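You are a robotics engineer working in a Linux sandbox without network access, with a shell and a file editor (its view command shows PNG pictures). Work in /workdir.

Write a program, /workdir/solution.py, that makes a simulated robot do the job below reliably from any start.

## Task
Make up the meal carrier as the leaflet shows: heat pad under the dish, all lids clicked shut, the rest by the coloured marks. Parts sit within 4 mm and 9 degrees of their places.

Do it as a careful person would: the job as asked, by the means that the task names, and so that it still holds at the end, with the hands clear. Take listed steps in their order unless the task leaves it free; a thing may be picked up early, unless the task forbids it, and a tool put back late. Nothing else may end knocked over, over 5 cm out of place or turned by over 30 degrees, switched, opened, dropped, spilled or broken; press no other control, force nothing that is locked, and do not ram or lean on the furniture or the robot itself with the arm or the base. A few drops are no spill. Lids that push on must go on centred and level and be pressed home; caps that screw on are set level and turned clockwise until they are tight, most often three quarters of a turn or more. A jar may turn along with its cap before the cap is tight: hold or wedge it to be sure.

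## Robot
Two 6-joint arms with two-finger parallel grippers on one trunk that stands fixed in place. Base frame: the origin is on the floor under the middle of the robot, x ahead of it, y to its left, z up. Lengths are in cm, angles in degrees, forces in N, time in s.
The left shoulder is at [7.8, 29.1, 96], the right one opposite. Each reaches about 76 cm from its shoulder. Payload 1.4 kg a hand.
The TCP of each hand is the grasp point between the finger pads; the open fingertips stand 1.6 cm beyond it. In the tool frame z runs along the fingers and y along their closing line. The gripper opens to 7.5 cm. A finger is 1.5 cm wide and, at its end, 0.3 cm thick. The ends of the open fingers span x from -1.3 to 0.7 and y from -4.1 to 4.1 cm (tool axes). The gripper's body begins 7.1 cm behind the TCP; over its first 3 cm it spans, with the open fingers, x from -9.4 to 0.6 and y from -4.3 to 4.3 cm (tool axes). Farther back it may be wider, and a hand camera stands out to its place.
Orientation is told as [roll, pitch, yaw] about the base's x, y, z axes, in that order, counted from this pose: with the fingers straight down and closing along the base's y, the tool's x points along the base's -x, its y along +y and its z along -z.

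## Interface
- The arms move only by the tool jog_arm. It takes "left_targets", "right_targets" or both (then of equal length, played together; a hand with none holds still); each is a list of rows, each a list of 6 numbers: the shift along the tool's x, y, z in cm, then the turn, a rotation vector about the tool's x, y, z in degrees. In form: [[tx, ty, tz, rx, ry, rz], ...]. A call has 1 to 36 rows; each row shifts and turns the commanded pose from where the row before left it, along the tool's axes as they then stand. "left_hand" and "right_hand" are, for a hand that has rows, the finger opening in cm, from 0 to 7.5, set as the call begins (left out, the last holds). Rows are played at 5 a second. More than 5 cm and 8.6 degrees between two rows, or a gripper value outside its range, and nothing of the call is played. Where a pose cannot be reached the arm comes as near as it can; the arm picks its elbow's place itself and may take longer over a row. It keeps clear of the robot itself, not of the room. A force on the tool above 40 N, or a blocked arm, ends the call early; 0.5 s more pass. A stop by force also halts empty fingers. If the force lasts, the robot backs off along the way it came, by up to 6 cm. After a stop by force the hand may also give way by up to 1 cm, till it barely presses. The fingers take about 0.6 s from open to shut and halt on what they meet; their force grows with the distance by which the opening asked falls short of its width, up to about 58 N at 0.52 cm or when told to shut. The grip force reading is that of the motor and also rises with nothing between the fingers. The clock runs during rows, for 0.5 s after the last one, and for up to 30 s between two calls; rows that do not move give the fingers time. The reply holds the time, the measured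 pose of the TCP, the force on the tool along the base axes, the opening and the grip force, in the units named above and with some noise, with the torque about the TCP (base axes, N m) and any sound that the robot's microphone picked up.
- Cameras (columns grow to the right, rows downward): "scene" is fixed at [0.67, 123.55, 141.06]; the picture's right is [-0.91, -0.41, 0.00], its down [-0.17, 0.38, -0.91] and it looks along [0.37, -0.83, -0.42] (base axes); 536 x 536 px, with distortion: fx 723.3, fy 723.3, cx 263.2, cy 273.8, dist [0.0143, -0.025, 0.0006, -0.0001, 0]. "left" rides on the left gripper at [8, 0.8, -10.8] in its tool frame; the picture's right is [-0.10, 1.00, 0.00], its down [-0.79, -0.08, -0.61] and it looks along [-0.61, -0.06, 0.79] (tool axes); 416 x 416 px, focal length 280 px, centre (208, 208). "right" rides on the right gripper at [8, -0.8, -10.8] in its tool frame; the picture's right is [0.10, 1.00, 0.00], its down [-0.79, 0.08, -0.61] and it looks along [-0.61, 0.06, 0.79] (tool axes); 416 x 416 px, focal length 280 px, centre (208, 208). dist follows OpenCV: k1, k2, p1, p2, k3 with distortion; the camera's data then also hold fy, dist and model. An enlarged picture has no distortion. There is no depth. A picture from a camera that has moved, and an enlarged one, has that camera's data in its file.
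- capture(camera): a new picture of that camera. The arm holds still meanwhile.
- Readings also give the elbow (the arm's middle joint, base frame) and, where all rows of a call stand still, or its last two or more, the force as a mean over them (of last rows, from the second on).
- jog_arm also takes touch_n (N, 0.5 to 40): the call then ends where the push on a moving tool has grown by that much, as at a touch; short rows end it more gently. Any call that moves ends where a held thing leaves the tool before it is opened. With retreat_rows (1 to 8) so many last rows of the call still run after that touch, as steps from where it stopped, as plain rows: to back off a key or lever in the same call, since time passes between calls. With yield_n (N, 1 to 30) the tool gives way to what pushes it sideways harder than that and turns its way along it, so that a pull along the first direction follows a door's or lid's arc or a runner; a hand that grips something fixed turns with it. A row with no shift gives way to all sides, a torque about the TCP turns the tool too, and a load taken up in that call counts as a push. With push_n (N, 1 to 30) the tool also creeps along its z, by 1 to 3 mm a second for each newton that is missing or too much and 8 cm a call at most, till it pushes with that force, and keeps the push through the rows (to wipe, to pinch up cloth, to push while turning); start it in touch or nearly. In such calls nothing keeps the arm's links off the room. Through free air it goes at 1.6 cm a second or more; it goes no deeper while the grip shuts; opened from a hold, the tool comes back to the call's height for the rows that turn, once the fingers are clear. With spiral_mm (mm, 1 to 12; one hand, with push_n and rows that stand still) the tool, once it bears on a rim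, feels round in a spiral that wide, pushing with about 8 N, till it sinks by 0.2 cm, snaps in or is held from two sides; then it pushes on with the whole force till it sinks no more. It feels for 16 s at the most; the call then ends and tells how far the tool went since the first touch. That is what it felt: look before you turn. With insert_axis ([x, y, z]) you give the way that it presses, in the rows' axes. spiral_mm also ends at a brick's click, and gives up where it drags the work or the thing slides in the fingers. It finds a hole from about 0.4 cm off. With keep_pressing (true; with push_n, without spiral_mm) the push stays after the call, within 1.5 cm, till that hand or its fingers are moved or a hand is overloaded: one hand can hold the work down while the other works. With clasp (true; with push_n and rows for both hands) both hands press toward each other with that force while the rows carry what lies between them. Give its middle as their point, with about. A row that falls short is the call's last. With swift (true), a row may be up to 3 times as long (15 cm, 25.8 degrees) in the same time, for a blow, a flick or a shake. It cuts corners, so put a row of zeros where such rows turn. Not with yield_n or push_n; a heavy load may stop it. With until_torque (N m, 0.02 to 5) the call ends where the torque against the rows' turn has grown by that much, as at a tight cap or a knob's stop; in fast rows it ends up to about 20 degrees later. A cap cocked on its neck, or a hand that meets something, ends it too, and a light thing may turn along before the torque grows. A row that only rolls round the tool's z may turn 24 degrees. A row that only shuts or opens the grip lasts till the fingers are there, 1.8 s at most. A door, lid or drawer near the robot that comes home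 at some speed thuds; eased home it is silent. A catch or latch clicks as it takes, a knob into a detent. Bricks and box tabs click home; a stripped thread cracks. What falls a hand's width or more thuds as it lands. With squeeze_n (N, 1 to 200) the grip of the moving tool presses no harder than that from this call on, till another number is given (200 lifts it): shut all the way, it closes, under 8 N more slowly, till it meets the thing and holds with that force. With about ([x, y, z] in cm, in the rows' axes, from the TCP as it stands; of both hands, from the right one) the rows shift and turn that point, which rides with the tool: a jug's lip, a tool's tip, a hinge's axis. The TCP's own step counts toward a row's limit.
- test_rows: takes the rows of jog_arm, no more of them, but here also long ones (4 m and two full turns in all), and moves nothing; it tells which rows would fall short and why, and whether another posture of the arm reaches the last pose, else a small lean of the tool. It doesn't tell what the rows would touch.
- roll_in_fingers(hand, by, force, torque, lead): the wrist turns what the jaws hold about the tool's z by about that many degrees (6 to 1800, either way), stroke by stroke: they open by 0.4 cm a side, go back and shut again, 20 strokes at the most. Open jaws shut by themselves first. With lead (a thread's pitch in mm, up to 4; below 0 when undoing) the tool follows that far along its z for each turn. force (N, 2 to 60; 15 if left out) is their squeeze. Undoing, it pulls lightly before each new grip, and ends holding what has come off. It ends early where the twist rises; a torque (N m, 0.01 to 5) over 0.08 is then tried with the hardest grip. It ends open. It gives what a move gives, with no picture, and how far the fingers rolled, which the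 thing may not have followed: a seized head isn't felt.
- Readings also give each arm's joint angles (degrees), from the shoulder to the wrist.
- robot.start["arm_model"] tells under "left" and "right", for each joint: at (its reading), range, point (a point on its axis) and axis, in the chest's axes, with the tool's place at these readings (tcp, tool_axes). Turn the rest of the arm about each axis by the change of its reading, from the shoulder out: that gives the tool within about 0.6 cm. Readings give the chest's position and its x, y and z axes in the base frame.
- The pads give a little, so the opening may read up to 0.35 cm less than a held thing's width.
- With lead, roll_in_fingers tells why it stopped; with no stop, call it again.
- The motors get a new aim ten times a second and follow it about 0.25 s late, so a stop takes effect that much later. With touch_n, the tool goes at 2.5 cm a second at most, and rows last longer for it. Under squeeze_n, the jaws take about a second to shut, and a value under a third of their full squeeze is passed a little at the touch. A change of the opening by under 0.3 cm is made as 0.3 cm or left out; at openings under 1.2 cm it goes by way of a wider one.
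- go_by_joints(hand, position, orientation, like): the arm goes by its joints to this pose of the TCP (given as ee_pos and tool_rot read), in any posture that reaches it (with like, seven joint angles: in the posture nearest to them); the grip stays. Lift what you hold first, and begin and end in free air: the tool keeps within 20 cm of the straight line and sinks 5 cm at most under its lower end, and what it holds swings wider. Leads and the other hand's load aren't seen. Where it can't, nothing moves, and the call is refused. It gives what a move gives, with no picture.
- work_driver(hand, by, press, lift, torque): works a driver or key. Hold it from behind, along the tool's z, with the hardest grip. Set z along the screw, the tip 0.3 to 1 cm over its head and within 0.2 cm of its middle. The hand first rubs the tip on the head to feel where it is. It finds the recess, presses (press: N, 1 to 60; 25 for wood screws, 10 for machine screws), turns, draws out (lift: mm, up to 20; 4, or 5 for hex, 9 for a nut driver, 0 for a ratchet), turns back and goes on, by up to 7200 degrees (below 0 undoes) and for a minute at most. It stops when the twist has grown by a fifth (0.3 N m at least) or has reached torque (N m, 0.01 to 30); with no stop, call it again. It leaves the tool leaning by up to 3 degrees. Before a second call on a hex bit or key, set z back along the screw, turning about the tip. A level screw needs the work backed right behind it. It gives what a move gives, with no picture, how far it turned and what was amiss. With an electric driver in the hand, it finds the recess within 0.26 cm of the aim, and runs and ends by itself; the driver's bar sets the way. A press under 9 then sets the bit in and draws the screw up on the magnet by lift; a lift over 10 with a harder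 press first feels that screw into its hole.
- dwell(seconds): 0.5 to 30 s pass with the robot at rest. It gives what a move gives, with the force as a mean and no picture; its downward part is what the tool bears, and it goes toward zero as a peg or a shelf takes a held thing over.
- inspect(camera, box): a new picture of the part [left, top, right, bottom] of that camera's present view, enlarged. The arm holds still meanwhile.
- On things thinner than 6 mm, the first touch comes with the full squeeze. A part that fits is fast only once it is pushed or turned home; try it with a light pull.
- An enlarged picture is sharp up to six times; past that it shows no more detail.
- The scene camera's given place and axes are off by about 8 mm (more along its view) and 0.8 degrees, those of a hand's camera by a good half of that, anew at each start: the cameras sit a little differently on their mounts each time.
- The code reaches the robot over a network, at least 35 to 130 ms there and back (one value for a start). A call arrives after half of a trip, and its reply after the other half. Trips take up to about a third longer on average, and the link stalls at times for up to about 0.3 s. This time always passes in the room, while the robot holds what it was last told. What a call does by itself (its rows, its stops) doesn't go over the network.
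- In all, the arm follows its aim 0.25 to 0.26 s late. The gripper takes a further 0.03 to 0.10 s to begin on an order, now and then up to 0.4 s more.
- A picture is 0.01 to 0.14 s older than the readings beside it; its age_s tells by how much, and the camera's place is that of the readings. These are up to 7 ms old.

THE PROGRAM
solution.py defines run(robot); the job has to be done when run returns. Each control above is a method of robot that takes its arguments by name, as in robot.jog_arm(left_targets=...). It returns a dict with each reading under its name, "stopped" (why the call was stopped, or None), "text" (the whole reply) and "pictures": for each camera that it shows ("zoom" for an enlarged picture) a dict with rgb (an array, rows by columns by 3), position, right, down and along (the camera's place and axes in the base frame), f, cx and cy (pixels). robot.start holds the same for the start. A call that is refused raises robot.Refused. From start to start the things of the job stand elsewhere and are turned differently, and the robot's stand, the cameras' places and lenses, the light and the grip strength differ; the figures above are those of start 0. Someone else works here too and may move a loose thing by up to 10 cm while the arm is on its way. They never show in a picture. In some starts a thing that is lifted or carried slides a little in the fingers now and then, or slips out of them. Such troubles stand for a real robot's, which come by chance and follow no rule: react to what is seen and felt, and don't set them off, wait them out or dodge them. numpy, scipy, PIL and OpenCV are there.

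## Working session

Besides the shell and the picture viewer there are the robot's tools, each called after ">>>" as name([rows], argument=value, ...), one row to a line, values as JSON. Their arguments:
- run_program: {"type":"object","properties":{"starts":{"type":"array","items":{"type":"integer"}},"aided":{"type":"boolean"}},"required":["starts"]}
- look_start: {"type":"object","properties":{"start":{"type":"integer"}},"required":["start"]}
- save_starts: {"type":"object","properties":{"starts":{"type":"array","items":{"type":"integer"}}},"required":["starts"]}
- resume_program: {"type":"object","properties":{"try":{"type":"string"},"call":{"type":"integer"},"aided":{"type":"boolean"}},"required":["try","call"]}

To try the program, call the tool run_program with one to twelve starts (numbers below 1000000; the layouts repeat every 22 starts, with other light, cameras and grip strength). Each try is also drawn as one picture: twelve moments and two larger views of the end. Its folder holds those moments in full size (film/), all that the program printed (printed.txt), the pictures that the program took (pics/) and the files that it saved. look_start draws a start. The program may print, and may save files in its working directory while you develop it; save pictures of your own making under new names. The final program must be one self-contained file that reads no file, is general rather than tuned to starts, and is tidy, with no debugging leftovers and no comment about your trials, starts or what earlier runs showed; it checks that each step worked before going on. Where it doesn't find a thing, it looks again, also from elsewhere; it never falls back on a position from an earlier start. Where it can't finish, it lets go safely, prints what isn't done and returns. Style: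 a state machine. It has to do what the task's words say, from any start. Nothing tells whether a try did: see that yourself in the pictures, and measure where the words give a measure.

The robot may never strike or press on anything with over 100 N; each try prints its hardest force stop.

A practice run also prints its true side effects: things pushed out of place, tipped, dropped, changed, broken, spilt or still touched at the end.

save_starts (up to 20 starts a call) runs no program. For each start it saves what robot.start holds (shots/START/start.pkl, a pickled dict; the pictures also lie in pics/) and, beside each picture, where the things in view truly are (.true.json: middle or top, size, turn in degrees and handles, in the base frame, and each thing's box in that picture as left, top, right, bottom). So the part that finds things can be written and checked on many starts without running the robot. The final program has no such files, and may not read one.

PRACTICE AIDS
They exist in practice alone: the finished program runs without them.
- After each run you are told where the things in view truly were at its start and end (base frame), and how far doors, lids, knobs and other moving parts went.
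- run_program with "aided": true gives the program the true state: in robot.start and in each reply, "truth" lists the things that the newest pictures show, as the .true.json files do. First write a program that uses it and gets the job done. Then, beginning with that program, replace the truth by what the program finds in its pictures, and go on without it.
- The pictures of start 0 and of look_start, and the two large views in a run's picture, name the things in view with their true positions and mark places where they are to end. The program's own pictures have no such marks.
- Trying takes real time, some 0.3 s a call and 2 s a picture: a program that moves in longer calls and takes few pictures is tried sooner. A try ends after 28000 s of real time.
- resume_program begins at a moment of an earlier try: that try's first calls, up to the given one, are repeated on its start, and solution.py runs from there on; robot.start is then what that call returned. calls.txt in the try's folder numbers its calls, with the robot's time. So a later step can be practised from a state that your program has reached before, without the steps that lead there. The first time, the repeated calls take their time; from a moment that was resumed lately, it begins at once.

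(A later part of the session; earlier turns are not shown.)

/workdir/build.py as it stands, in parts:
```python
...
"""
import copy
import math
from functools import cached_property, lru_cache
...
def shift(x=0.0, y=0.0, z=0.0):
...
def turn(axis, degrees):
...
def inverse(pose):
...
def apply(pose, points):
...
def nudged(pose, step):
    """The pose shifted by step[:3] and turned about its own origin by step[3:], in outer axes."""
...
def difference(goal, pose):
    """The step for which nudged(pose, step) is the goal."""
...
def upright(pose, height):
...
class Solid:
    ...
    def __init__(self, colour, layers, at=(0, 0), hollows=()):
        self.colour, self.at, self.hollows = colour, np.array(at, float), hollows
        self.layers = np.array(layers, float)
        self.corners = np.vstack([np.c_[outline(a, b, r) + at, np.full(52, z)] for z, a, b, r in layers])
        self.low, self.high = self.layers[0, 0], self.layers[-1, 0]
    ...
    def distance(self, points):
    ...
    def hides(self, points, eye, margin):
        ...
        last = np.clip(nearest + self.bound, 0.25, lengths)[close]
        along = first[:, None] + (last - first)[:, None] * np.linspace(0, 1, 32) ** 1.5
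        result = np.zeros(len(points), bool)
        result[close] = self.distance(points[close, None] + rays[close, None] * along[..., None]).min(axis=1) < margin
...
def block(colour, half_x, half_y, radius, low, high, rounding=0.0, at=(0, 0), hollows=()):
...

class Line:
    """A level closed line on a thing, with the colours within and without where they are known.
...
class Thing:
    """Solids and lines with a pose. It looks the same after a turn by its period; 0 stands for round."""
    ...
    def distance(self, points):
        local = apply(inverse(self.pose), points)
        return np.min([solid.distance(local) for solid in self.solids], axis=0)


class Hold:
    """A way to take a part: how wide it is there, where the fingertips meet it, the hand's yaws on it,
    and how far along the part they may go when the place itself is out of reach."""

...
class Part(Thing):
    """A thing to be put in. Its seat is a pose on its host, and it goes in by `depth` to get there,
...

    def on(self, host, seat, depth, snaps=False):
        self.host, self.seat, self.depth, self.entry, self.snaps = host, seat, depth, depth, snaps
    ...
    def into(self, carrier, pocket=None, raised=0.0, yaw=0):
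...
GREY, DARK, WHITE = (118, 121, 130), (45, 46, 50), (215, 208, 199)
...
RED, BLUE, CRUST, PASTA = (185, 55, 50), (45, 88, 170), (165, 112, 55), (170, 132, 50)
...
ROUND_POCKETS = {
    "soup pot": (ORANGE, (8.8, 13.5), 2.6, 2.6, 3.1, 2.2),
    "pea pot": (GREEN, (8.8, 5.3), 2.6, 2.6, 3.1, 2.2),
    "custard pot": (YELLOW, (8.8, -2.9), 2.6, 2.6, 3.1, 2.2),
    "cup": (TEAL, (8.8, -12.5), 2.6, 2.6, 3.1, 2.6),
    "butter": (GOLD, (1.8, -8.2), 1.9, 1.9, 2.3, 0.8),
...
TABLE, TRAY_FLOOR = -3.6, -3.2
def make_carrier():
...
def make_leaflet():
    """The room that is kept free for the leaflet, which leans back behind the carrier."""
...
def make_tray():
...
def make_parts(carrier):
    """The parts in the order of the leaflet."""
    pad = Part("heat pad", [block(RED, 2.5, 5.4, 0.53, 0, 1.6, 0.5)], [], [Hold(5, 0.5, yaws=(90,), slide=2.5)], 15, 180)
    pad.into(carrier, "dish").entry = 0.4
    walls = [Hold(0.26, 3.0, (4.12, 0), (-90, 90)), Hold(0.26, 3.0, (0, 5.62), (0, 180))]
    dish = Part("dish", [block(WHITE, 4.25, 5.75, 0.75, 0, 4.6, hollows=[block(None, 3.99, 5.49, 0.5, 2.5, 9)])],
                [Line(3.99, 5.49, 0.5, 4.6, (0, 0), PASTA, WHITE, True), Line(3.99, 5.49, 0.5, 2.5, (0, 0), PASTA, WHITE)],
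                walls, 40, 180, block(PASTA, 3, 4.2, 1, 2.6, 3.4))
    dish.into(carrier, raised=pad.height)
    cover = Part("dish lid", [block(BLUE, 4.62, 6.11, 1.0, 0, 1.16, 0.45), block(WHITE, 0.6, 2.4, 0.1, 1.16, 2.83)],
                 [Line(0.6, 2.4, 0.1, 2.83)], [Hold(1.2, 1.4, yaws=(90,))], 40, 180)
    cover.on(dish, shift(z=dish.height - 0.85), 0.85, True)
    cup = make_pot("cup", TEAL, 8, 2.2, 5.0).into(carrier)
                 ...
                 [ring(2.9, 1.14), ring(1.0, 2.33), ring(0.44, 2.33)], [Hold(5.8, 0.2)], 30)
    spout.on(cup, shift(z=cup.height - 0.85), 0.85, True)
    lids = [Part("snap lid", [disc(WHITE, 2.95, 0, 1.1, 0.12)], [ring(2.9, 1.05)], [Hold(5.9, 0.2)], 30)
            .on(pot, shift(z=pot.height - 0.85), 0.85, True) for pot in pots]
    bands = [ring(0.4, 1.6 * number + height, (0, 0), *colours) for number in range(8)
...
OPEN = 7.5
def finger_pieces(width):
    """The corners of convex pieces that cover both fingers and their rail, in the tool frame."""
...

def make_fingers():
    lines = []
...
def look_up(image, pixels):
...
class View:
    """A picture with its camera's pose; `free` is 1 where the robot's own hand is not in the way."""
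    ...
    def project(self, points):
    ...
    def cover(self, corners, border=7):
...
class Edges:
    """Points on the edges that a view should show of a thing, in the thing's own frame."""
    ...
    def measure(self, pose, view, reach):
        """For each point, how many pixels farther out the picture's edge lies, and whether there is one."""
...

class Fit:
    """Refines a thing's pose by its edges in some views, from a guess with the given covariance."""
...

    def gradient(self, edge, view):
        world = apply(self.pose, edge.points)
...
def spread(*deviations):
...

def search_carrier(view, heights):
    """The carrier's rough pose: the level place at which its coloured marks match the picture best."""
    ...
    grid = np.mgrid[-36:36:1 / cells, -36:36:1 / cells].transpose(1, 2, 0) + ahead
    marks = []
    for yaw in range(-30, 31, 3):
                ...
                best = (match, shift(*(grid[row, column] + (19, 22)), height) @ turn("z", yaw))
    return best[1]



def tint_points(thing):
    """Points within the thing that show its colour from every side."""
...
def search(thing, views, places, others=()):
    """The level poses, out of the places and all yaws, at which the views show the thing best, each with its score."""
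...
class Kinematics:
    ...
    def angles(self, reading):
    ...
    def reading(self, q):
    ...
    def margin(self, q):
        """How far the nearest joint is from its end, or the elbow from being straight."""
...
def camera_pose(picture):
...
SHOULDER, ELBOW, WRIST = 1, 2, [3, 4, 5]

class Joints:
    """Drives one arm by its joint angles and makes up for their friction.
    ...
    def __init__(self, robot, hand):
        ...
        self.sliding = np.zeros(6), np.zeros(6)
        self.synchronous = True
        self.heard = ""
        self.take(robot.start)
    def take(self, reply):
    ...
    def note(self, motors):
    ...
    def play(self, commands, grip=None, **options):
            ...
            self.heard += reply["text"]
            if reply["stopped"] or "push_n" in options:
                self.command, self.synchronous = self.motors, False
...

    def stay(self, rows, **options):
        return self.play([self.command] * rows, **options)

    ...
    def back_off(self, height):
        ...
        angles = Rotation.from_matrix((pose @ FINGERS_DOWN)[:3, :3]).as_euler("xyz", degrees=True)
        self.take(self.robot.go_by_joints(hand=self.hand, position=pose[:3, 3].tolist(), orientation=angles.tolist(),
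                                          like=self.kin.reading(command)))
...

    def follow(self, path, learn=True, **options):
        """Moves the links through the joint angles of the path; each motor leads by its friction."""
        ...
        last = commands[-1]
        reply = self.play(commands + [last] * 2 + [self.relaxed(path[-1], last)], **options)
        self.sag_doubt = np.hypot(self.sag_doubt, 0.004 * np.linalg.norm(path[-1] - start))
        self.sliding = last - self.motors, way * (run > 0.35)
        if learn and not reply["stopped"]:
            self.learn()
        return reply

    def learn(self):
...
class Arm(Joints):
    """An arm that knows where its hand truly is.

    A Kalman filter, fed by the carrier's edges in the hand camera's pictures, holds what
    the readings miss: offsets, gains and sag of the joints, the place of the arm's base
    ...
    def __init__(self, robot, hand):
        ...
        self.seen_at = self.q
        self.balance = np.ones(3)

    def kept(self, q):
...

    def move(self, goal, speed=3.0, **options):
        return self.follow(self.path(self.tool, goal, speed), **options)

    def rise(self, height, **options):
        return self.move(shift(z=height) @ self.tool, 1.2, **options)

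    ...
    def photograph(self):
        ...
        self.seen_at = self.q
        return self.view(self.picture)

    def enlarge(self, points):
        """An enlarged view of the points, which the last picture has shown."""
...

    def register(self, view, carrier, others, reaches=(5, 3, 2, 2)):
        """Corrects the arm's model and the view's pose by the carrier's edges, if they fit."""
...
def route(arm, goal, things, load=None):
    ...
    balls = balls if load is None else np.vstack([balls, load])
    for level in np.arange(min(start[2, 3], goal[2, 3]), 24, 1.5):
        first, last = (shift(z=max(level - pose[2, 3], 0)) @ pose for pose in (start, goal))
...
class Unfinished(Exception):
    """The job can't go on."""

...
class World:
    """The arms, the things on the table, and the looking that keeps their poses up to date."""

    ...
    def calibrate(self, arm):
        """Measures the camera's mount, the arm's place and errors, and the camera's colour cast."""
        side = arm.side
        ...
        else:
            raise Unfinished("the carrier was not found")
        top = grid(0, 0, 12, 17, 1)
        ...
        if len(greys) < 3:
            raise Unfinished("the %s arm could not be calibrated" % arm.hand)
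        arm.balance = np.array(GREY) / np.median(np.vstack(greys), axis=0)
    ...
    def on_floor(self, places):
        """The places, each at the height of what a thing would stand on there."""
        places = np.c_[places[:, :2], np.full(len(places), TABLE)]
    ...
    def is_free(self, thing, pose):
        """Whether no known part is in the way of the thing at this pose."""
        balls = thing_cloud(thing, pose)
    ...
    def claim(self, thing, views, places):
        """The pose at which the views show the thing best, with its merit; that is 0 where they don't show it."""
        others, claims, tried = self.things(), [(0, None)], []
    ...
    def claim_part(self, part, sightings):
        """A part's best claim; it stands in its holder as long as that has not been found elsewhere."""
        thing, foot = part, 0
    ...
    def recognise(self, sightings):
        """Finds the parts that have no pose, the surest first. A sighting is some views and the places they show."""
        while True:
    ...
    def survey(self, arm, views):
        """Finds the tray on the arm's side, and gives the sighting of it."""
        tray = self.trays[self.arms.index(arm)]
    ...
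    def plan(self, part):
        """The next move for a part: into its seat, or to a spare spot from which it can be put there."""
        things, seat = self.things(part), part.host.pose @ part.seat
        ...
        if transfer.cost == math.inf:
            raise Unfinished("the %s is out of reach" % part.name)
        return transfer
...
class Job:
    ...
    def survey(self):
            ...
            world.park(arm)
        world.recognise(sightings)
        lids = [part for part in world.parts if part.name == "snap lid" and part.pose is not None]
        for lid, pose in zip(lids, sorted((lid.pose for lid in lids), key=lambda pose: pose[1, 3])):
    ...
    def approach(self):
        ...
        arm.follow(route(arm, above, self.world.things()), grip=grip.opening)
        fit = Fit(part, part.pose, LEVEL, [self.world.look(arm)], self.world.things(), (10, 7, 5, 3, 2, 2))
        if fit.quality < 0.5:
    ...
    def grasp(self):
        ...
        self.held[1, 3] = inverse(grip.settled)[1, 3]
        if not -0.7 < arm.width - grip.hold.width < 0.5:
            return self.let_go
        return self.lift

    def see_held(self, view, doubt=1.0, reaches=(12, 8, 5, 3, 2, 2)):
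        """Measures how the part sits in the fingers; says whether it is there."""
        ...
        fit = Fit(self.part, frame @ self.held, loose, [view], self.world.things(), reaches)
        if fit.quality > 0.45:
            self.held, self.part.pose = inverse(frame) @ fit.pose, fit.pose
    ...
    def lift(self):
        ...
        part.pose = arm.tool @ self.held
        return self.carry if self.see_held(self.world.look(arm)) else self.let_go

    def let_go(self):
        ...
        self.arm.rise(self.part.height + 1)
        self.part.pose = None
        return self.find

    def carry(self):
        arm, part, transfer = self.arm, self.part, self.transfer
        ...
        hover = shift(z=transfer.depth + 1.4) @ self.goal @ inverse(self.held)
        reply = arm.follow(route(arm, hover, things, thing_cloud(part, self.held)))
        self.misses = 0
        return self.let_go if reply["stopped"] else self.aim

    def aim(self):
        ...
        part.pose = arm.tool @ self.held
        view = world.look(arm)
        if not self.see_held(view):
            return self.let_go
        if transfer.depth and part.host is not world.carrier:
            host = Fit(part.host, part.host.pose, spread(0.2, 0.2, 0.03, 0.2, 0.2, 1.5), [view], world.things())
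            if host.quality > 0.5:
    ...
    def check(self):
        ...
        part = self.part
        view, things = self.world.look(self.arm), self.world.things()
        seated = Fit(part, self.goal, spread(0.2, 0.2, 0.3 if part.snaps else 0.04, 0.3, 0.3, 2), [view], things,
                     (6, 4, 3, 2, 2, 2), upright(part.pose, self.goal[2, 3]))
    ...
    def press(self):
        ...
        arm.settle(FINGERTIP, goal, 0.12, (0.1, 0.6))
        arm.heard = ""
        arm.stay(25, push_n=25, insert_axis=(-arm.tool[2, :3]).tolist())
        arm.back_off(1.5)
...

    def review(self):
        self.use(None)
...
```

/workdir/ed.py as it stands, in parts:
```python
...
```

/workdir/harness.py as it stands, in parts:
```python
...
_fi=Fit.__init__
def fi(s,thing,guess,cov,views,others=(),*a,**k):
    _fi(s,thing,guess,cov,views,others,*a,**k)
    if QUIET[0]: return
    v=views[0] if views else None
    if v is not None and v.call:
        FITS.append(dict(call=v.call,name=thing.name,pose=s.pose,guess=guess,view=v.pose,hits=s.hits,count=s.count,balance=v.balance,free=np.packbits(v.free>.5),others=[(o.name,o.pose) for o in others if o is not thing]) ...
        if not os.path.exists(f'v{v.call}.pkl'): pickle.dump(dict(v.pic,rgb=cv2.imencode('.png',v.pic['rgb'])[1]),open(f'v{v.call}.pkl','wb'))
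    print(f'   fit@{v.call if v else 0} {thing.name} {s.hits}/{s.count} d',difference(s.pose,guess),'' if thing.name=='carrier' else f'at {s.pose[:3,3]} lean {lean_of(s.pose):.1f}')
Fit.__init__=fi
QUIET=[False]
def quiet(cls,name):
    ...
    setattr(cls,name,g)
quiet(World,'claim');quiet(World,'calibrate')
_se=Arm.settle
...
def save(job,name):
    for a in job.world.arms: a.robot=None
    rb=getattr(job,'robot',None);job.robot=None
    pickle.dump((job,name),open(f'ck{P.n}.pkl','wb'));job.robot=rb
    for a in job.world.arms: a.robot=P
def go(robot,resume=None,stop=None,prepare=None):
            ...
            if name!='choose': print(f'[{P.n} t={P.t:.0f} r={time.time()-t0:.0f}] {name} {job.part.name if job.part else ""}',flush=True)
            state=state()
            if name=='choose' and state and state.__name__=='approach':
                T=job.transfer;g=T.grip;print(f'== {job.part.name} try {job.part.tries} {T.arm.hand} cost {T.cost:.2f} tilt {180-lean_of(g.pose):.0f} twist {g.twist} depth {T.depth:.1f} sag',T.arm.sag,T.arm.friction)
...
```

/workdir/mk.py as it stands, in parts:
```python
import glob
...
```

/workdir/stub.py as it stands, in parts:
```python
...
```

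View /workdir/pics/m.png

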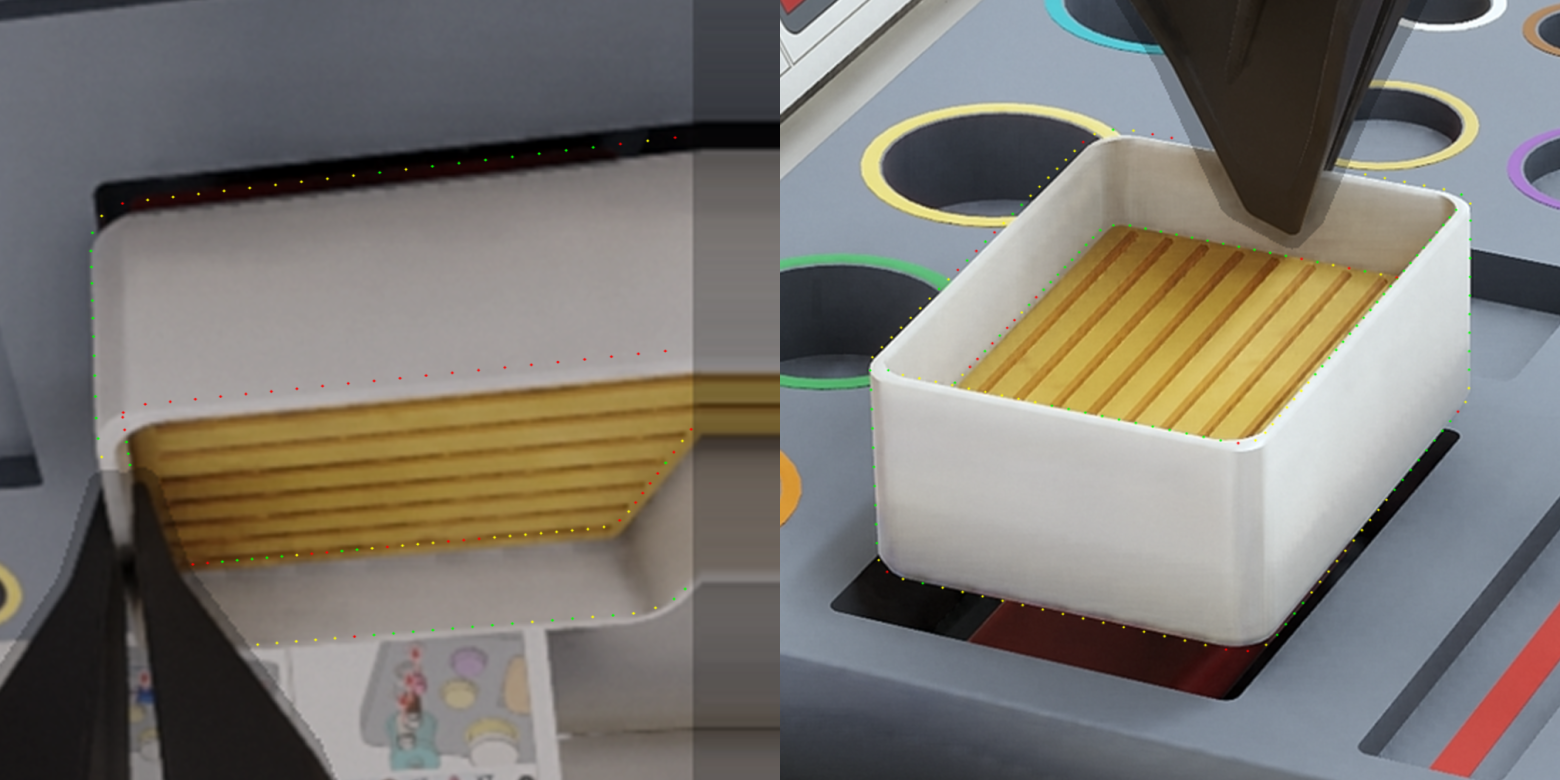

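```bash
cd /workdir && cp -r src src_v1 && python3 - <<'E'
from ed import *
# ---- shapes
sub('b','''        self.colour, self.at, self.hollows = colour, np.array(at, float), hollows
''','''        self.colour, self.at, self.hollows = colour, np.array(at, float), hollows
        self.probes = np.linspace(0, 1, 32) ** 1.5
''')
sub('b',"np.linspace(0, 1, 32) ** 1.5\n        result","self.probes\n        result")
between('b','''    dish = Part("dish"''','''    dish.into(''','''    dish = Part("dish", [Basin()], [Line(3.99, 5.49, 0.5, 4.55, (0, 0), PASTA, WHITE, True),
                                    Line(3.99, 5.49, 0.5, 2.5, (0, 0), PASTA, WHITE)],
                walls, 40, 180, block(PASTA, 3, 4.2, 1, 2.6, 3.4))
''')
sub('b','''class Line:''','''class Basin(Solid):
    """The dish: rounded below, with thin walls round its filling."""

    def __init__(self):
        layers = [*block(None, 4.25, 5.75, 0.75, 0, 9, 0.3).layers[:4], (4.55, 4.25, 5.75, 0.75)]
        super().__init__(WHITE, layers, hollows=[block(None, 3.99, 5.49, 0.5, 2.5, 9)])
        self.probes = np.linspace(0, 1, 96)


class Line:''')
sub('b',"slide=2.5)], 15, 180)","slide=2.5)], 35, 180)")
sub('b',"cover.on(dish, shift(z=dish.height - 0.85), 0.85, True)","cover.on(dish, shift(z=dish.height - 0.55), 0.55, True)")
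sub('b',"spout.on(cup, shift(z=cup.height - 0.85), 0.85, True)","spout.on(cup, shift(z=cup.height - 0.6), 0.6, True)")
sub('b',".on(pot, shift(z=pot.height - 0.85), 0.85, True)",".on(pot, shift(z=pot.height - 0.6), 0.6, True)")
sub('b','''def make_fingers():''','''# The corners of the gripper's body and of its camera's bracket.
HAND_PIECES = [np.array([(x, y, z) for x in xs for y in (-half, half) for z in zs])
               for xs, half, zs in (((-8.6, 0), 4, (-9, -26)), ((0, 11), 2, (-10.5, -14.5)))]


def make_fingers():''')
# ---- vision
between('c','class Fit:','    def gradient','''def robust_step(rows, misses, prior, pull, reach):
    """The step that explains most of the misses, and its information matrix."""
    step = np.zeros(6)
    for scale in (0.5, 0.3, 0.2, 0.2):
        weight = 1 / (1 + ((misses - rows @ step) / (scale * reach)) ** 2) / 0.8 ** 2
        information = prior + rows.T @ (rows * weight[:, None])
        step = np.linalg.solve(information, rows.T @ (misses * weight) + pull)
    return step, information


class Fit:
    """Refines a thing's pose by its edges in some views, from a guess with the given covariance.

    Its quality is the share of the expected edge points that are there; for that, each view may be a hair off.
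    """

    def __init__(self, thing, guess, covariance, views, others=(), reaches=(5, 3, 2, 2), start=None):
        prior = np.linalg.inv(covariance)
        self.pose = guess if start is None else start
        for number, reach in enumerate(reaches):
            if number % 2 == 0:
                edges = [Edges(thing, self.pose, view, others) for view in views]
            rows, misses = [np.zeros((0, 6))], [np.zeros(0)]
            for edge, view in zip(edges, views):
                if len(edge.points):
                    found, good = edge.measure(self.pose, view, reach)
                    rows.append(self.gradient(edge, view)[good])
                    misses.append(found[good])
            step, information = robust_step(np.vstack(rows), np.concatenate(misses), prior,
                                            prior @ difference(guess, self.pose), reach)
            self.pose = nudged(self.pose, step)
        self.covariance = np.linalg.inv(information)
        self.count, self.hits = sum(len(edge.points) for edge in edges), 0
        for row, miss in zip(rows, misses):
            rest = miss - row @ step
            rest -= row @ robust_step(row, rest, np.linalg.inv(spread(0.03, 0.03, 0.03, 0.1, 0.1, 0.1)), 0, 3)[0]
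            self.hits += int(np.sum(np.abs(rest) < 0.8))
        self.quality = self.hits / max(self.count, 20)

''')
between('c','def search_carrier','    marks = []','''def locate(thing, guess, covariance, views, others):
    """The fit from the guess or, if that is poor, the best from starts around it."""
    reaches = (11, 8, 5, 3, 2, 2)
    best = Fit(thing, guess, covariance, views, others, reaches)
    scale = np.r_[1, 1, 1, np.radians(thing.bound * np.array([1, 1, 1 if thing.period else 0.01]))]
    variances, ways = np.linalg.eigh(covariance * np.outer(scale, scale))
    steps = (ways * np.sqrt(np.abs(variances))).T[:2:-1] / scale
    for step in (sign * step for step in steps for sign in (1.3, -1.3)):
        if best.quality > 0.8:
            break
        fit = Fit(thing, guess, covariance, views, others, reaches, nudged(guess, step))
        best = fit if fit.hits > 1.08 * best.hits else best
    return best


def search_carrier(view, middle, heights):
    """The carrier's rough pose: the level place at which its coloured marks match the picture best."""
    cells = 3
    grid = np.mgrid[-36:36:1 / cells, -36:36:1 / cells].transpose(1, 2, 0) + middle
''')
sub('c',"    return best[1]\n\n\n\ndef","    return best[1]\n\n\ndef")
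sub('c','''def tint_points''','''class SideCamera:
    """The fixed camera. It looks across the hand cameras' line of sight, and so shows the depths that they can't."""

    def __init__(self, robot):
        self.robot, self.whole = robot, robot.start["pictures"]["scene"]
        self.pose, self.balance = camera_pose(self.whole), np.ones(3)

    def enlarge(self, place, size):
        """A new view that is `size` wide at the place."""
        local = apply(inverse(self.pose), place)
        room = min(self.whole["rgb"].shape[:2]) - 1
        side = min(int(self.whole["f"] * size / local[2]), room)
        middle = self.whole["f"] * local[:2] / local[2] + (self.whole["cx"], self.whole["cy"])
        corner = np.clip(middle - side / 2, 0, room - side).astype(int)
        reply = self.robot.inspect(camera="scene", box=np.r_[corner, corner + side].tolist())
        return View(reply["pictures"]["zoom"], self.pose, self.balance)


def tint_points''')
# ---- joints
sub('e','''class Joints:''','''class Interrupted(Exception):
    """The robot has stopped a move: the hand met something, or lost what it held."""


class Joints:''')
sub('e',"        self.synchronous = True\n","")
between('e','''            if reply["stopped"] or''','    def stay','''            if reply["stopped"] and "push_n" not in options:
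                self.back_off(0.8)
                raise Interrupted(reply["stopped"])

''')
sub('e',"        return self.play([self.command] * rows, **options)","        self.play([self.command] * rows, **options)")
between('e','''        self.take(self.robot.go_by_joints''','    def follow','''        with contextlib.suppress(self.robot.Refused):
            self.take(self.robot.go_by_joints(hand=self.hand, position=pose[:3, 3].tolist(),
                                              orientation=angles.tolist(), like=self.kin.reading(command)))
        self.command = command

''')
sub('e',"        reply = self.play(commands +","        self.play(commands +")
sub('e','''        if learn and not reply["stopped"]:
            self.learn()
        return reply
''','''        if learn:
            self.learn()
''')
sub('a',"import copy\n","import contextlib\nimport copy\n")
sub('f',"        return self.follow(self.path(self.tool, goal, speed), **options)","        self.follow(self.path(self.tool, goal, speed))")
sub('f',"    def move(self, goal, speed=3.0, **options):","    def move(self, goal, speed=3.0):")
sub('f','''    def rise(self, height, **options):
        return self.move(shift(z=height) @ self.tool, 1.2, **options)''','''    def rise(self, height):
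        self.move(shift(z=height) @ self.tool, 1.2)''')
between('f','    def enlarge','    def register','''    def view(self):
        """The last picture, with the camera's pose as it is known now."""
        view = View(self.picture, self.tool @ self.mount, self.balance)
        self.mask(view, finger_pieces(self.width), 7)
        return view

    def mask(self, view, pieces, border):
        frame = self.tool
        for piece in pieces:
            view.cover(apply(frame, piece), border)

    def rebase(self, change):
        """Takes over a change of the world frame."""
        known = nudged(np.eye(4), self.errors[self.BASE])
        self.base = inverse(known) @ change @ known @ self.base

''')
sub('f',"        return self.view(self.picture)\n","        return self.view()\n")
sub('f',"        self.balance = np.ones(3)\n","        self.picture, self.balance = None, np.ones(3)\n")
E
cat > src/h_world.py <<'E'

# ---------------------------------------------------------------- what is where

class Unfinished(Exception):
    """The job can't go on."""


SPARE_SPOTS = [shift(*ROUND_POCKETS[name][1]) for name in ("jam", "butter")]
LEVEL = spread(0.6, 0.6, 0.05, 0.2, 0.2, 8)
ASKEW = spread(0.6, 0.6, 0.5, 10, 10, 8)


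def grid(x, y, half_x, half_y, step=0.3):
    return np.mgrid[x - half_x:x + half_x:step, y - half_y:y + half_y:step, 0:1].reshape(3, -1).T


class World:
    """The arms, the things on the table, and the looking that keeps their poses up to date."""

    def __init__(self, robot):
        self.arms = [Arm(robot, "left"), Arm(robot, "right")]
        self.side = SideCamera(robot)
        self.carrier = make_carrier()
        self.parts = make_parts(self.carrier)
        self.trays = [make_tray(), make_tray()]
        self.leaflet = make_leaflet()

    def things(self, *but):
        stands = [part.stand for part in self.parts if part.stand]
        return [thing for thing in [self.carrier, self.leaflet] + self.trays + stands + self.parts
                if thing.pose is not None and thing not in but]

    def colour_balance(self, views):
        """The gains that give the carrier's top its known grey in these views."""
        top = grid(0, 0, 12, 17, 1)
        top = top[self.carrier.distance(top - (0, 0, 0.7)) < -0.69]
        pixels = [view.project(top) for view in views]
        greys = [look_up(view.rgb, spots)[look_up(view.free, spots) > 0.9] for view, spots in zip(views, pixels)]
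        return np.array(GREY) / np.median(np.vstack(greys), axis=0)

    def find_carrier(self, arm):
        """Sets the arm's place in the world from its picture of the whole carrier; says whether it was one."""
        view = arm.view()
        ahead = view.pose[:2, 3] + 22 * view.pose[:2, 2] / np.linalg.norm(view.pose[:2, 2])
        guess = search_carrier(view, ahead, (arm.base @ arm.kin.shoulder)[2, 3] - np.arange(6, 27, 2))
        fit = Fit(self.carrier, guess, spread(2, 2, 2, 4, 4, 4), [view], reaches=(12, 9, 6, 4, 3, 2))
        if fit.hits < 250 or fit.quality < 0.6:
            return False
        arm.rebase(inverse(upright(fit.pose, fit.pose[2, 3])))
        return arm.register(arm.view(), self.carrier, [], (16, 12, 9, 6, 4, 3, 2, 2)).quality > 0.6

    def calibrate(self, arm):
        """Measures the camera's mount, the arm's place and errors, and the camera's colour cast."""
        side = arm.side
        pictures = [arm.robot.start["pictures"][arm.hand]]
        for y, yaw, tilt in ((28, 0, 10), (12, -20, 15), (0, -30, 15), (-10, -35, 15), (20, -10, 25), (5, -20, 5)):
            arm.move(hand_pose((35, side * y, 100), side * yaw, tilt))
            arm.photograph()
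            pictures.append(arm.picture)
            if len(pictures) > 2 and arm.find_fingers(pictures) and self.find_carrier(arm):
                break
        else:
            raise Unfinished("the carrier was not found")
        views = []
        for x, y, z, yaw, tilt, lean in ((-4, 10, 13, -15, 15, 0), (3, 6, 11, -25, 32, 0), (-3, -4, 11, -35, 20, 8),
                                         (-7, 5, 11, -80, 8, 0), (-2, 12, 13, -65, 22, -8), (-6, 2, 13, 10, 10, 0)):
            arm.move(hand_pose((x, side * y, z), side * yaw, tilt, side * lean))
            view = arm.photograph()
            if arm.register(view, self.carrier, [], (14, 9, 6, 4, 3, 2, 2, 2)).quality > 0.55:
                views.append(view)
        for bend in (27, 19, 11):
            poses = [hand_pose((x, side * 20, 10), side * -65, 25) for x in np.arange(-10, 16, 0.2)]
            arm.move(min(poses, key=lambda pose: abs(arm.solve(pose, 1)[ELBOW] - arm.kin.straight - bend)))
            arm.register(arm.photograph(), self.carrier, [], (16, 12, 9, 6, 4, 3, 2, 2))
        if len(views) < 3:
            raise Unfinished("the %s arm could not be calibrated" % arm.hand)
        arm.balance = self.colour_balance(views)

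    def side_view(self, place, size):
        view = self.side.enlarge(place, size)
        for arm in self.arms:
            arm.mask(view, finger_pieces(arm.width) + HAND_PIECES, int(250 / size))
        return view

    def calibrate_side(self):
        """Measures the side camera's place and colour cast."""
        self.side.pose = self.arms[0].base @ self.side.pose
        for size in (52, 80):
            view = self.side_view((0, 0, 0), size)
            fit = Fit(self.carrier, search_carrier(view, (0, 0), np.arange(-3, 4)), spread(3, 3, 3, 3, 3, 3), [view],
                      reaches=(14, 10, 7, 5, 3, 2, 2, 2))
            if fit.quality > 0.55:
                view.pose = self.side.pose = inverse(fit.pose) @ self.side.pose
                self.side.balance = self.colour_balance([view])
                return
        raise Unfinished("the scene camera does not show the carrier")

    def follow_carrier(self, pose):
        """Makes the carrier's new pose the world frame; what is not on it stays behind."""
        change = inverse(pose)
        for thing in self.things(self.carrier):
            if np.any(np.abs(thing.pose[:2, 3]) > (13, 18)):
                thing.pose = change @ thing.pose
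        for arm in self.arms:
            arm.rebase(change)
        self.side.pose = change @ self.side.pose

    def seek_carrier(self):
        """Looks with the side camera whether the carrier has been moved."""
        view = self.side_view((0, 0, 0), 64)
        others = [part for part in self.parts if part.done]
        stayed, moved = (Fit(self.carrier, guess, LEVEL, [view], others, (10, 7, 5, 3, 2, 2))
                         for guess in (np.eye(4), search_carrier(view, (0, 0), [0])))
        best = moved if moved.hits > 1.2 * stayed.hits else stayed
        if best.quality > 0.45:
            self.follow_carrier(upright(best.pose, 0))

    def look(self, arm):
        """A view from the hand."""
        view = arm.photograph()
        fit = arm.register(view, self.carrier, self.things(), (8, 6, 4, 3, 2, 2))
        if fit.count > 120 and fit.quality < 0.45:
            self.seek_carrier()
            view = arm.view()
            arm.register(view, self.carrier, self.things(), (16, 12, 8, 6, 4, 3, 2, 2))
        return view

    def look_twice(self, arm, place):
        """A view from the hand, and one from the side on a place over the carrier."""
        near, side = self.look(arm), self.side_view(place, 24)
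        fit = Fit(self.carrier, np.eye(4), spread(0.1, 0.1, 0.02, 0.02, 0.02, 0.2), [side], self.things(), (6, 4, 2, 2))
        if fit.hits > 60 and fit.quality > 0.45:
            side.pose = self.side.pose = inverse(fit.pose) @ self.side.pose
        return [near, side]

    def views_on(self, arm, place):
        """Views from above on the table round a place."""
        outward = np.asarray(place[:2]) - (arm.base @ arm.kin.shoulder)[:2, 3]
        views = []
        for swing, back, tilt in ((30, 6, 15), (0, 13, 8), (-35, 6, 15)):
            yaw = math.degrees(math.atan2(outward[1], outward[0])) + arm.side * swing
            position = apply(shift(*place[:2]) @ turn("z", yaw), (-min(back, np.linalg.norm(outward) - 26), 0, 16))
            arm.follow(route(arm, hand_pose(position, yaw, tilt), self.things()), grip=OPEN)
            views.append(self.look(arm))
        return views

    def survey_views(self, arm):
        views = []
        for x, y, z, yaw, tilt in ((-10, 30, 16, 0, 3), (0, 29, 15, 10, 20), (3, 38, 15, 0, 22), (-3, 36, 15, -45, 15)):
            arm.move(hand_pose((x, arm.side * y, z), arm.side * yaw, tilt))
            views.append(self.look(arm))
        return views

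    def park(self, arm):
        """Takes the arm out of the other's way, and out of the side camera's view."""
        arm.follow(route(arm, arm.base @ hand_pose((26, arm.side * 42, 107), arm.side * 25, 15), self.things()))

    def on_floor(self, places):
        """The places, each at the height of what a thing would stand on there."""
        places = np.c_[places[:, :2], np.full(len(places), TABLE)]
        for floor, height in [(tray, TRAY_FLOOR) for tray in self.trays] + [(self.carrier, 0)]:
            if floor.pose is not None:
                local, body = np.abs(apply(inverse(floor.pose), places)), floor.solids[0]
                places[(local[:, 0] < body.half_x) & (local[:, 1] < body.half_y), 2] = height
        return places

    def is_free(self, thing, pose):
        """Whether no known part is in the way of the thing at this pose."""
        if thing in self.trays:
            return True
        balls = thing_cloud(thing, pose)
        balls = np.vstack([balls, (balls + balls.mean(axis=0)) / 2])
        others = self.things(self.carrier, self.leaflet, thing, *self.trays, *thing.belongings())
        return all(other.distance(balls[:, :3]).min() > -0.35 for other in others)

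    def confirm(self, thing, guess, covariance, views):
        """A thing's pose by views whose own poses are only roughly known, and how well they show it."""
        others, corners = self.things(), apply(guess, thing.solids[0].corners)
        showing = [view for view in views if look_up(view.free, view.project(corners)).mean() > 0.15]
        pose = Fit(thing, guess, covariance, showing, others, (5, 3, 3)).pose
        fits = [Fit(thing, pose, spread(0.2, 0.2, 0.1, 0.3, 0.3, 2), [view], others, (4, 2)) for view in showing]
        return pose, sum(fit.hits for fit in fits), sum(fit.count for fit in fits)

    def claim(self, thing, views, places, covariances=(LEVEL,)):
        """The pose at which the views show the thing best, with its merit; that is 0 where they don't show it."""
        claims, tried = [(0, None)], []
        found = search(thing, views, places, self.things())
        for score, guess in found:
            if score < found[0][0] / 2 or len(tried) == 4:
                break
            if any(np.linalg.norm(guess[:3, 3] - place) < 1.5 for place in tried) or not self.is_free(thing, guess):
                continue
            tried.append(guess[:3, 3])
            for covariance in covariances:
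                pose, hits, count = self.confirm(thing, guess, covariance, views)
                quality = hits / max(count, 40) - 0.1 * (covariance is not LEVEL)
                if quality > 0.55 and score * quality > 0.04:
                    claims.append((score * quality, pose))
        return max(claims, key=lambda claim: claim[0])

    def claim_part(self, part, sightings):
        """A part's best claim; it stands in its holder as long as that has not been found elsewhere."""
        thing, foot = part, 0
        if part.stand and part.stand.pose is None:
            thing = Thing(part.name, part.solids + part.stand.solids, part.lines + part.stand.lines, tint=part.tint)
            foot = part.stand.solids[0].low
        return max((self.claim(thing, views, places - (0, 0, foot)) for views, places in sightings), key=lambda claim: claim[0])

    def recognise(self, sightings):
        """Finds the parts that have no pose, the surest first. A sighting is some views and the places they show."""
        while True:
            claims = {part: self.claim_part(part, sightings) for part in self.parts if part.pose is None}
            if not any(merit for merit, _ in claims.values()):
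                return
            for part, (merit, pose) in sorted(claims.items(), key=lambda item: -item[1][0]):
                if merit and self.is_free(part, pose):
                    part.pose = pose
                    if part.stand and part.stand.pose is None:
                        part.stand.pose = pose.copy()

    def survey(self, arm, views):
        """Finds the tray on the arm's side, and gives the sighting of it."""
        tray = self.trays[self.arms.index(arm)]
        tray.pose = None
        tray.pose = self.claim(tray, views, grid(0, arm.side * 34, 7, 6, 0.4) + (0, 0, TABLE))[1]
        return views, self.on_floor(grid(0, arm.side * 35, 17, 16))

    def plan(self, part):
        """The next move for a part: into its seat, or to a spare spot from which it can be put there."""
        things, seat = self.things(part), part.host.pose @ part.seat

        def best(source, target, depth):
            return min((Transfer(arm, part, source, target, things, depth) for arm in self.arms), key=lambda way: way.cost)

        transfer = best(part.pose, seat, part.depth)
        spots = [spot for spot in SPARE_SPOTS if self.is_free(part, spot)]
        if transfer.cost > 3.5 and spots and not part.period and not part.stand:
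            first = best(part.pose, spots[0], 0)
            if first.cost + best(spots[0], seat, part.depth).cost + 0.5 < transfer.cost:
                return first
        if transfer.cost == math.inf:
            raise Unfinished("the %s is out of reach" % part.name)
        return transfer
E
python3 - <<'E'
import sys;sys.path.insert(0,'/workdir')
from ed import *
sub('b','''        return np.min([solid.distance(local) for solid in self.solids], axis=0)
''','''        return np.min([solid.distance(local) for solid in self.solids], axis=0)

    def belongings(self):
        """The things that it may stick in."""
        return []
''')
sub('b','''    def on(self, host''','''    def belongings(self):
        return [self.host, self.stand]

    def on(self, host''')
sub('i',"        world.recognise(sightings)\n","        world.calibrate_side()\n        world.recognise(sightings)\n")
sub('i','''Fit(part, part.pose, LEVEL, [self.world.look(arm)], self.world.things(), (10, 7, 5, 3, 2, 2))''','''locate(part, part.pose, LEVEL, [self.world.look(arm)], self.world.things())''')
between('i','    def see_held','        if fit.quality > 0.45','''    def see_held(self, views, twist=0):
        """Measures how the part sits in the fingers; says whether it is there."""
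        frame = self.arm.tool
        loose = loose_about(frame @ self.held, frame @ TIP, 0.4, 0.1, 0.4, 2 + twist / 3, 5, 3 + twist / 2)
        fit = locate(self.part, frame @ self.held, loose, views, self.world.things())
''')
sub('i',"self.see_held(self.world.look(arm))","self.see_held([self.world.look(arm)], abs(self.transfer.grip.twist))")
sub('i','''        reply = arm.follow(route(arm, hover, things, thing_cloud(part, self.held)))
        self.misses = 0
        return self.let_go if reply["stopped"] else self.aim''','''        arm.follow(route(arm, hover, things, thing_cloud(part, self.held)))
        self.misses, arm.heard = 0, ""
        return self.aim''')
sub('i','''        view = world.look(arm)
        if not self.see_held(view):''','''        views = world.look_twice(arm, part.pose[:3, 3])
        if not self.see_held(views):''')
sub('i',"1.5), [view], world.things())","1.5), views, world.things())")
sub('i','''        view, things = self.world.look(self.arm), self.world.things()''','''        views, things = self.world.look_twice(self.arm, part.pose[:3, 3]), self.world.things()''')
sub('i',"[view], things","views, things",0)
between('i','''        arm.heard = ""
        arm.stay(25''','    def review','''        for force in (24, 30, 35):
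            if "snap" not in arm.heard:
                arm.stay(20, push_n=force, insert_axis=(-arm.tool[2, :3]).tolist())
        arm.back_off(1.5)
        arm.rise(1.5)
        fit = Fit(part, part.pose, spread(0.2, 0.2, 0.3, 2, 2, 2), self.world.look_twice(arm, part.pose[:3, 3]),
                  self.world.things())
        part.pose = fit.pose
        part.done = "snap" in arm.heard
        return self.choose

    def recover(self):
        """Goes on after a stopped move."""
        if self.held is None:
            return self.choose
        return self.lift if self.grips_well() else self.let_go

''')
sub('i','''        if not -0.7 < arm.width - grip.hold.width < 0.5:
            return self.let_go
        return self.lift
''','''        return self.lift if self.grips_well() else self.let_go

    def grips_well(self):
        width = self.transfer.grip.hold.width
        return max(width - 0.6, 0.5 * width) < self.arm.width < width + 0.5
''')
sub('i',"        self.part.pose = None\n        return self.find\n\n    def carry","        self.held = self.part.pose = None\n        return self.find\n\n    def carry")
sub('/workdir/harness.py',"            state=state()\n","            try: state=state()\n            except Interrupted as e: print('   INTERRUPTED',e);state=job.recover\n")
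sub('/workdir/harness.py',"    for a in job.world.arms: a.robot=None","    for a in job.world.arms+[job.world.side]: a.robot=None")
sub('/workdir/harness.py',"    for a in job.world.arms: a.robot=P","    for a in job.world.arms+[job.world.side]: a.robot=P",0)
between_src=open('/workdir/harness.py').read()
i=between_src.index("    v=views[0] if views");j=between_src.index("    print(f'   fit@")
new='''    for v in views:
        FITS.append(dict(call=v.call,name=thing.name,pose=s.pose,guess=guess,view=v.pose,hits=s.hits,count=s.count,balance=v.balance,free=np.packbits(v.free>.5),others=[(o.name,o.pose) for o in others if o is not thing]))
        if not os.path.exists(f'v{v.call}.pkl'): pickle.dump(dict(v.pic,rgb=cv2.imencode('.png',v.pic['rgb'])[1]),open(f'v{v.call}.pkl','wb'))
    if thing.name=='carrier' and (s.count<40 or s.quality>.7 and np.abs(difference(s.pose,guess)[:3]).max()<.2): return
    v=views[0] if views else None
'''
s=between_src[:i]+new+between_src[j:]
s=s.replace("def fi(s,thing,guess,cov,views,others=(),*a,**k):\n    _fi(s,thing,guess,cov,views,others,*a,**k)\n    if QUIET[0]: return\n","def fi(s,thing,guess,cov,views,others=(),*a,**k):\n    _fi(s,thing,guess,cov,views,others,*a,**k)\n    if not QUIET[0]: note(s,thing,guess,views,others)\ndef locate(thing,guess,cov,views,others):\n    old=QUIET[0];QUIET[0]=True;s=_lo(thing,guess,cov,views,others);QUIET[0]=old\n    if not old: note(s,thing,guess,views,others)\n    return s\n_lo=build.locate;build.locate=locate\ndef note(s,thing,guess,views,others):\n")
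s=s.replace("quiet(World,'claim');","quiet(World,'claim');quiet(World,'confirm');")
open('/workdir/harness.py','w').write(s)
E
python3 mk.py; cp stub.py solution.py; python3 -c "
import harness,pickle
from build import *
s=pickle.load(open('shots/1/start.pkl','rb'))
class R: start=s
for h,sd in (('left',1),('right',-1)):
    a=Arm(R,h);q=a.solve(hand_pose((26,sd*42,107),sd*25,15));print(q,a.kin.margin(q),a.kin.low,a.kin.high)
"
```

```text
[31.01 -8.96 91.14 82.9  -1.55  5.81] 5.104767027930848 [-173.  -88.    2.  -88.  -88. -118.] [148. 118. 175.  88.  88. 118.]
[-30.97  -8.95  91.15  82.88   1.54  -5.77] 5.12107768178484 [-148.  -88.    2.  -88.  -88. -118.] [173. 118. 175.  88.  88. 118.]
```

```bash
cd /workdir && python3 - <<'E'
from ed import *
sub('g',"goal[2, 3]), 24, 1.5)","goal[2, 3], 22), 24, 1.5)")
sub('h',"arm.side * 25, 15)","arm.side * 25, 25)")
E
python3 mk.py; cat solution.py; python3 -c "import harness"
```

```text
import sys;sys.path.insert(0,'/workdir')
import harness
def run(robot): harness.go(robot)
```

>>> run_program(starts=[1,2,3])

```text
start 1: the program ran to its end; ended at 663 s after 352 calls; force stops 0; side effects: mc cup lid is still touched; mc cup lid does not stay where it was left; picture: runs/020_start1/film.png
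truly, at the start (base frame, cm): meal carrier middle [48.2, 16.0, 77.8], turned -91.0 degrees; heat pad middle [60.3, 43.7, 77.2], turned -91.0 degrees; dinner dish middle [39.6, 44.1, 78.7], turned -91.0 degrees; finger roll middle [58.7, 56.1, 78.4], turned -91.0 degrees; easy grip fork middle [43.3, 58.8, 77.4], turned -1.0 degrees; easy grip spoon middle [43.2, 53.6, 77.4], turned -1.0 degrees; soup pot middle [45.4, -17.0, 78.9], turned -91.0 degrees; pea pot middle [45.3, -25.3, 78.9], turned -91.0 degrees; custard pot middle [45.5, -8.7, 78.9], turned -91.0 degrees; feeding cup middle [53.6, -25.4, 80.4], turned -91.0 degrees; drinking straw middle [61.0, -26.2, 83.1], turned -91.0 degrees; butter portion middle [53.0, -8.1, 77.3], turned -91.0 degrees; jam portion middle [59.8, -8.2, 77.3], turned -91.0 degrees; little salt pot middle [56.9, -12.3, 78.6], turned -91.0 degrees; little pepper pot middle [61.0, -15.4, 78.6], turned -91.0 degrees; diet peg middle [61.1, -20.7, 78.3], turned -91.0 degrees
truly, at the end (base frame, cm): meal carrier middle [48.2, 16.0, 77.8], turned -91.0 degrees; dinner dish middle [47.5, 26.2, 80.5], turned -91.0 degrees; finger roll middle [58.7, 56.1, 78.4], turned -91.0 degrees; easy grip fork middle [43.3, 58.8, 77.4], turned -1.0 degrees; easy grip spoon middle [43.2, 53.6, 77.4], turned -1.0 degrees; soup pot middle [57.3, 29.3, 79.9], turned -35.0 degrees; pea pot middle [57.0, 21.2, 79.9], turned -37.0 degrees; custard pot middle [57.0, 13.1, 79.9], turned -64.0 degrees; feeding cup middle [56.8, 3.3, 81.0], turned -69.0 degrees; drinking straw middle [61.0, -26.2, 83.1], turned -91.0 degrees; butter portion middle [53.0, -8.1, 77.3], turned -91.0 degrees; jam portion middle [59.8, -8.2, 77.3], turned -91.0 degrees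; little salt pot middle [56.9, -12.3, 78.6], turned -91.0 degrees; little pepper pot middle [61.0, -15.4, 78.6], turned -91.0 degrees; diet peg middle [61.1, -20.7, 78.3], turned -91.0 degrees; dish lid middle [47.5, 26.2, 83.6], turned 89.0 degrees
END 352 662.7 739 tries 11111211000000000000 not done 13 []

start 2: the program ran to its end; ended at 347 s after 176 calls; force stops 0; side effects: none; picture: runs/020_start2/film.png
truly, at the start (base frame, cm): meal carrier middle [48.2, 8.9, 77.8], turned -91.0 degrees; heat pad middle [60.3, 36.6, 77.2], turned -91.0 degrees; dinner dish middle [39.6, 37.1, 78.7], turned -91.0 degrees; finger roll middle [58.7, 49.0, 78.4], turned -91.0 degrees; easy grip fork middle [43.2, 51.7, 77.4], turned -1.0 degrees; easy grip spoon middle [43.2, 46.5, 77.4], turned -1.0 degrees; soup pot middle [45.4, -24.1, 78.9], turned -91.0 degrees; pea pot middle [45.3, -32.4, 78.9], turned -91.0 degrees; custard pot middle [45.5, -15.8, 78.9], turned -91.0 degrees; feeding cup middle [53.6, -32.5, 80.4], turned -91.0 degrees; drinking straw middle [61.0, -33.2, 83.1], turned -91.0 degrees; butter portion middle [53.0, -15.2, 77.3], turned -91.0 degrees; jam portion middle [59.8, -15.2, 77.3], turned -91.0 degrees; little salt pot middle [56.9, -19.4, 78.6], turned -91.0 degrees; little pepper pot middle [61.0, -22.4, 78.6], turned -91.0 degrees; diet peg middle [61.1, -27.7, 78.3], turned -91.0 degrees
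truly, at the end (base frame, cm): meal carrier middle [48.2, 8.9, 77.8], turned -91.0 degrees; dinner dish middle [47.5, 19.1, 80.5], turned -91.0 degrees; finger roll middle [58.7, 49.0, 78.4], turned -91.0 degrees; easy grip fork middle [43.2, 51.7, 77.4], turned -1.0 degrees; easy grip spoon middle [43.2, 46.5, 77.4], turned -1.0 degrees; soup pot middle [45.4, -24.1, 78.9], turned -91.0 degrees; pea pot middle [45.3, -32.4, 78.9], turned -91.0 degrees; custard pot middle [57.6, 5.9, 81.0], turned -77.0 degrees; feeding cup middle [56.8, -3.8, 81.0], turned -56.0 degrees; drinking straw middle [61.0, -33.2, 83.1], turned -91.0 degrees; butter portion middle [53.0, -15.2, 77.3], turned -91.0 degrees; jam portion middle [59.8, -15.2, 77.3], turned -91.0 degrees; little salt pot middle [56.9, -19.4, 78.6], turned -91.0 degrees; little pepper pot middle [61.0, -22.4, 78.6], turned -91.0 degrees; diet peg middle [61.1, -27.7, 78.3], turned -91.0 degrees; dish lid middle [47.5, 19.1, 83.6], turned 89.0 degrees
END 176 347.4 340 tries 11111000000000000000 not done 16 ['UNFINISHED the custard pot was not found']

start 3: the program ran to its end; ended at 595 s after 312 calls; force stops 0; side effects: mc cup lid is still touched; picture: runs/020_start3/film.png
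truly, at the start (base frame, cm): meal carrier middle [51.8, 5.4, 77.8], turned -91.0 degrees; heat pad middle [63.8, 33.1, 77.2], turned -91.0 degrees; dinner dish middle [43.1, 33.5, 78.7], turned -91.0 degrees; finger roll middle [62.3, 45.5, 78.4], turned -91.0 degrees; easy grip fork middle [46.8, 48.2, 77.4], turned -1.0 degrees; easy grip spoon middle [46.7, 43.0, 77.4], turned -1.0 degrees; soup pot middle [48.9, -27.6, 78.9], turned -91.0 degrees; pea pot middle [48.8, -35.9, 78.9], turned -91.0 degrees; custard pot middle [49.0, -19.3, 78.9], turned -91.0 degrees; feeding cup middle [57.1, -36.0, 80.4], turned -91.0 degrees; drinking straw middle [64.5, -36.8, 83.1], turned -91.0 degrees; butter portion middle [56.5, -18.7, 77.3], turned -91.0 degrees; jam portion middle [63.3, -18.8, 77.3], turned -91.0 degrees; little salt pot middle [60.4, -23.0, 78.6], turned -91.0 degrees; little pepper pot middle [64.6, -26.0, 78.6], turned -91.0 degrees; diet peg middle [64.6, -31.3, 78.3], turned -91.0 degrees
truly, at the end (base frame, cm): meal carrier middle [51.8, 5.4, 77.8], turned -91.0 degrees; dinner dish middle [51.1, 15.6, 80.5], turned -91.0 degrees; finger roll middle [62.3, 45.5, 78.4], turned -91.0 degrees; easy grip fork middle [46.8, 48.2, 77.4], turned -1.0 degrees; easy grip spoon middle [46.7, 43.0, 77.4], turned -1.0 degrees; soup pot middle [60.9, 18.7, 79.9], turned -31.0 degrees; pea pot middle [60.6, 10.6, 79.9], turned -32.0 degrees; custard pot middle [60.6, 2.5, 79.9], turned -73.0 degrees; feeding cup middle [60.6, -7.2, 81.1], turned -55.0 degrees; drinking straw middle [64.5, -36.8, 83.1], turned -91.0 degrees; butter portion middle [56.5, -18.7, 77.3], turned -91.0 degrees; jam portion middle [63.3, -18.8, 77.3], turned -91.0 degrees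; little salt pot middle [60.4, -23.0, 78.6], turned -91.0 degrees; little pepper pot middle [64.6, -26.0, 78.6], turned -91.0 degrees; diet peg middle [64.6, -31.3, 78.3], turned -91.0 degrees; dish lid middle [51.1, 15.6, 83.6], turned 89.0 degrees
END 312 594.8 578 tries 11111221000000000000 not done 13 []
```

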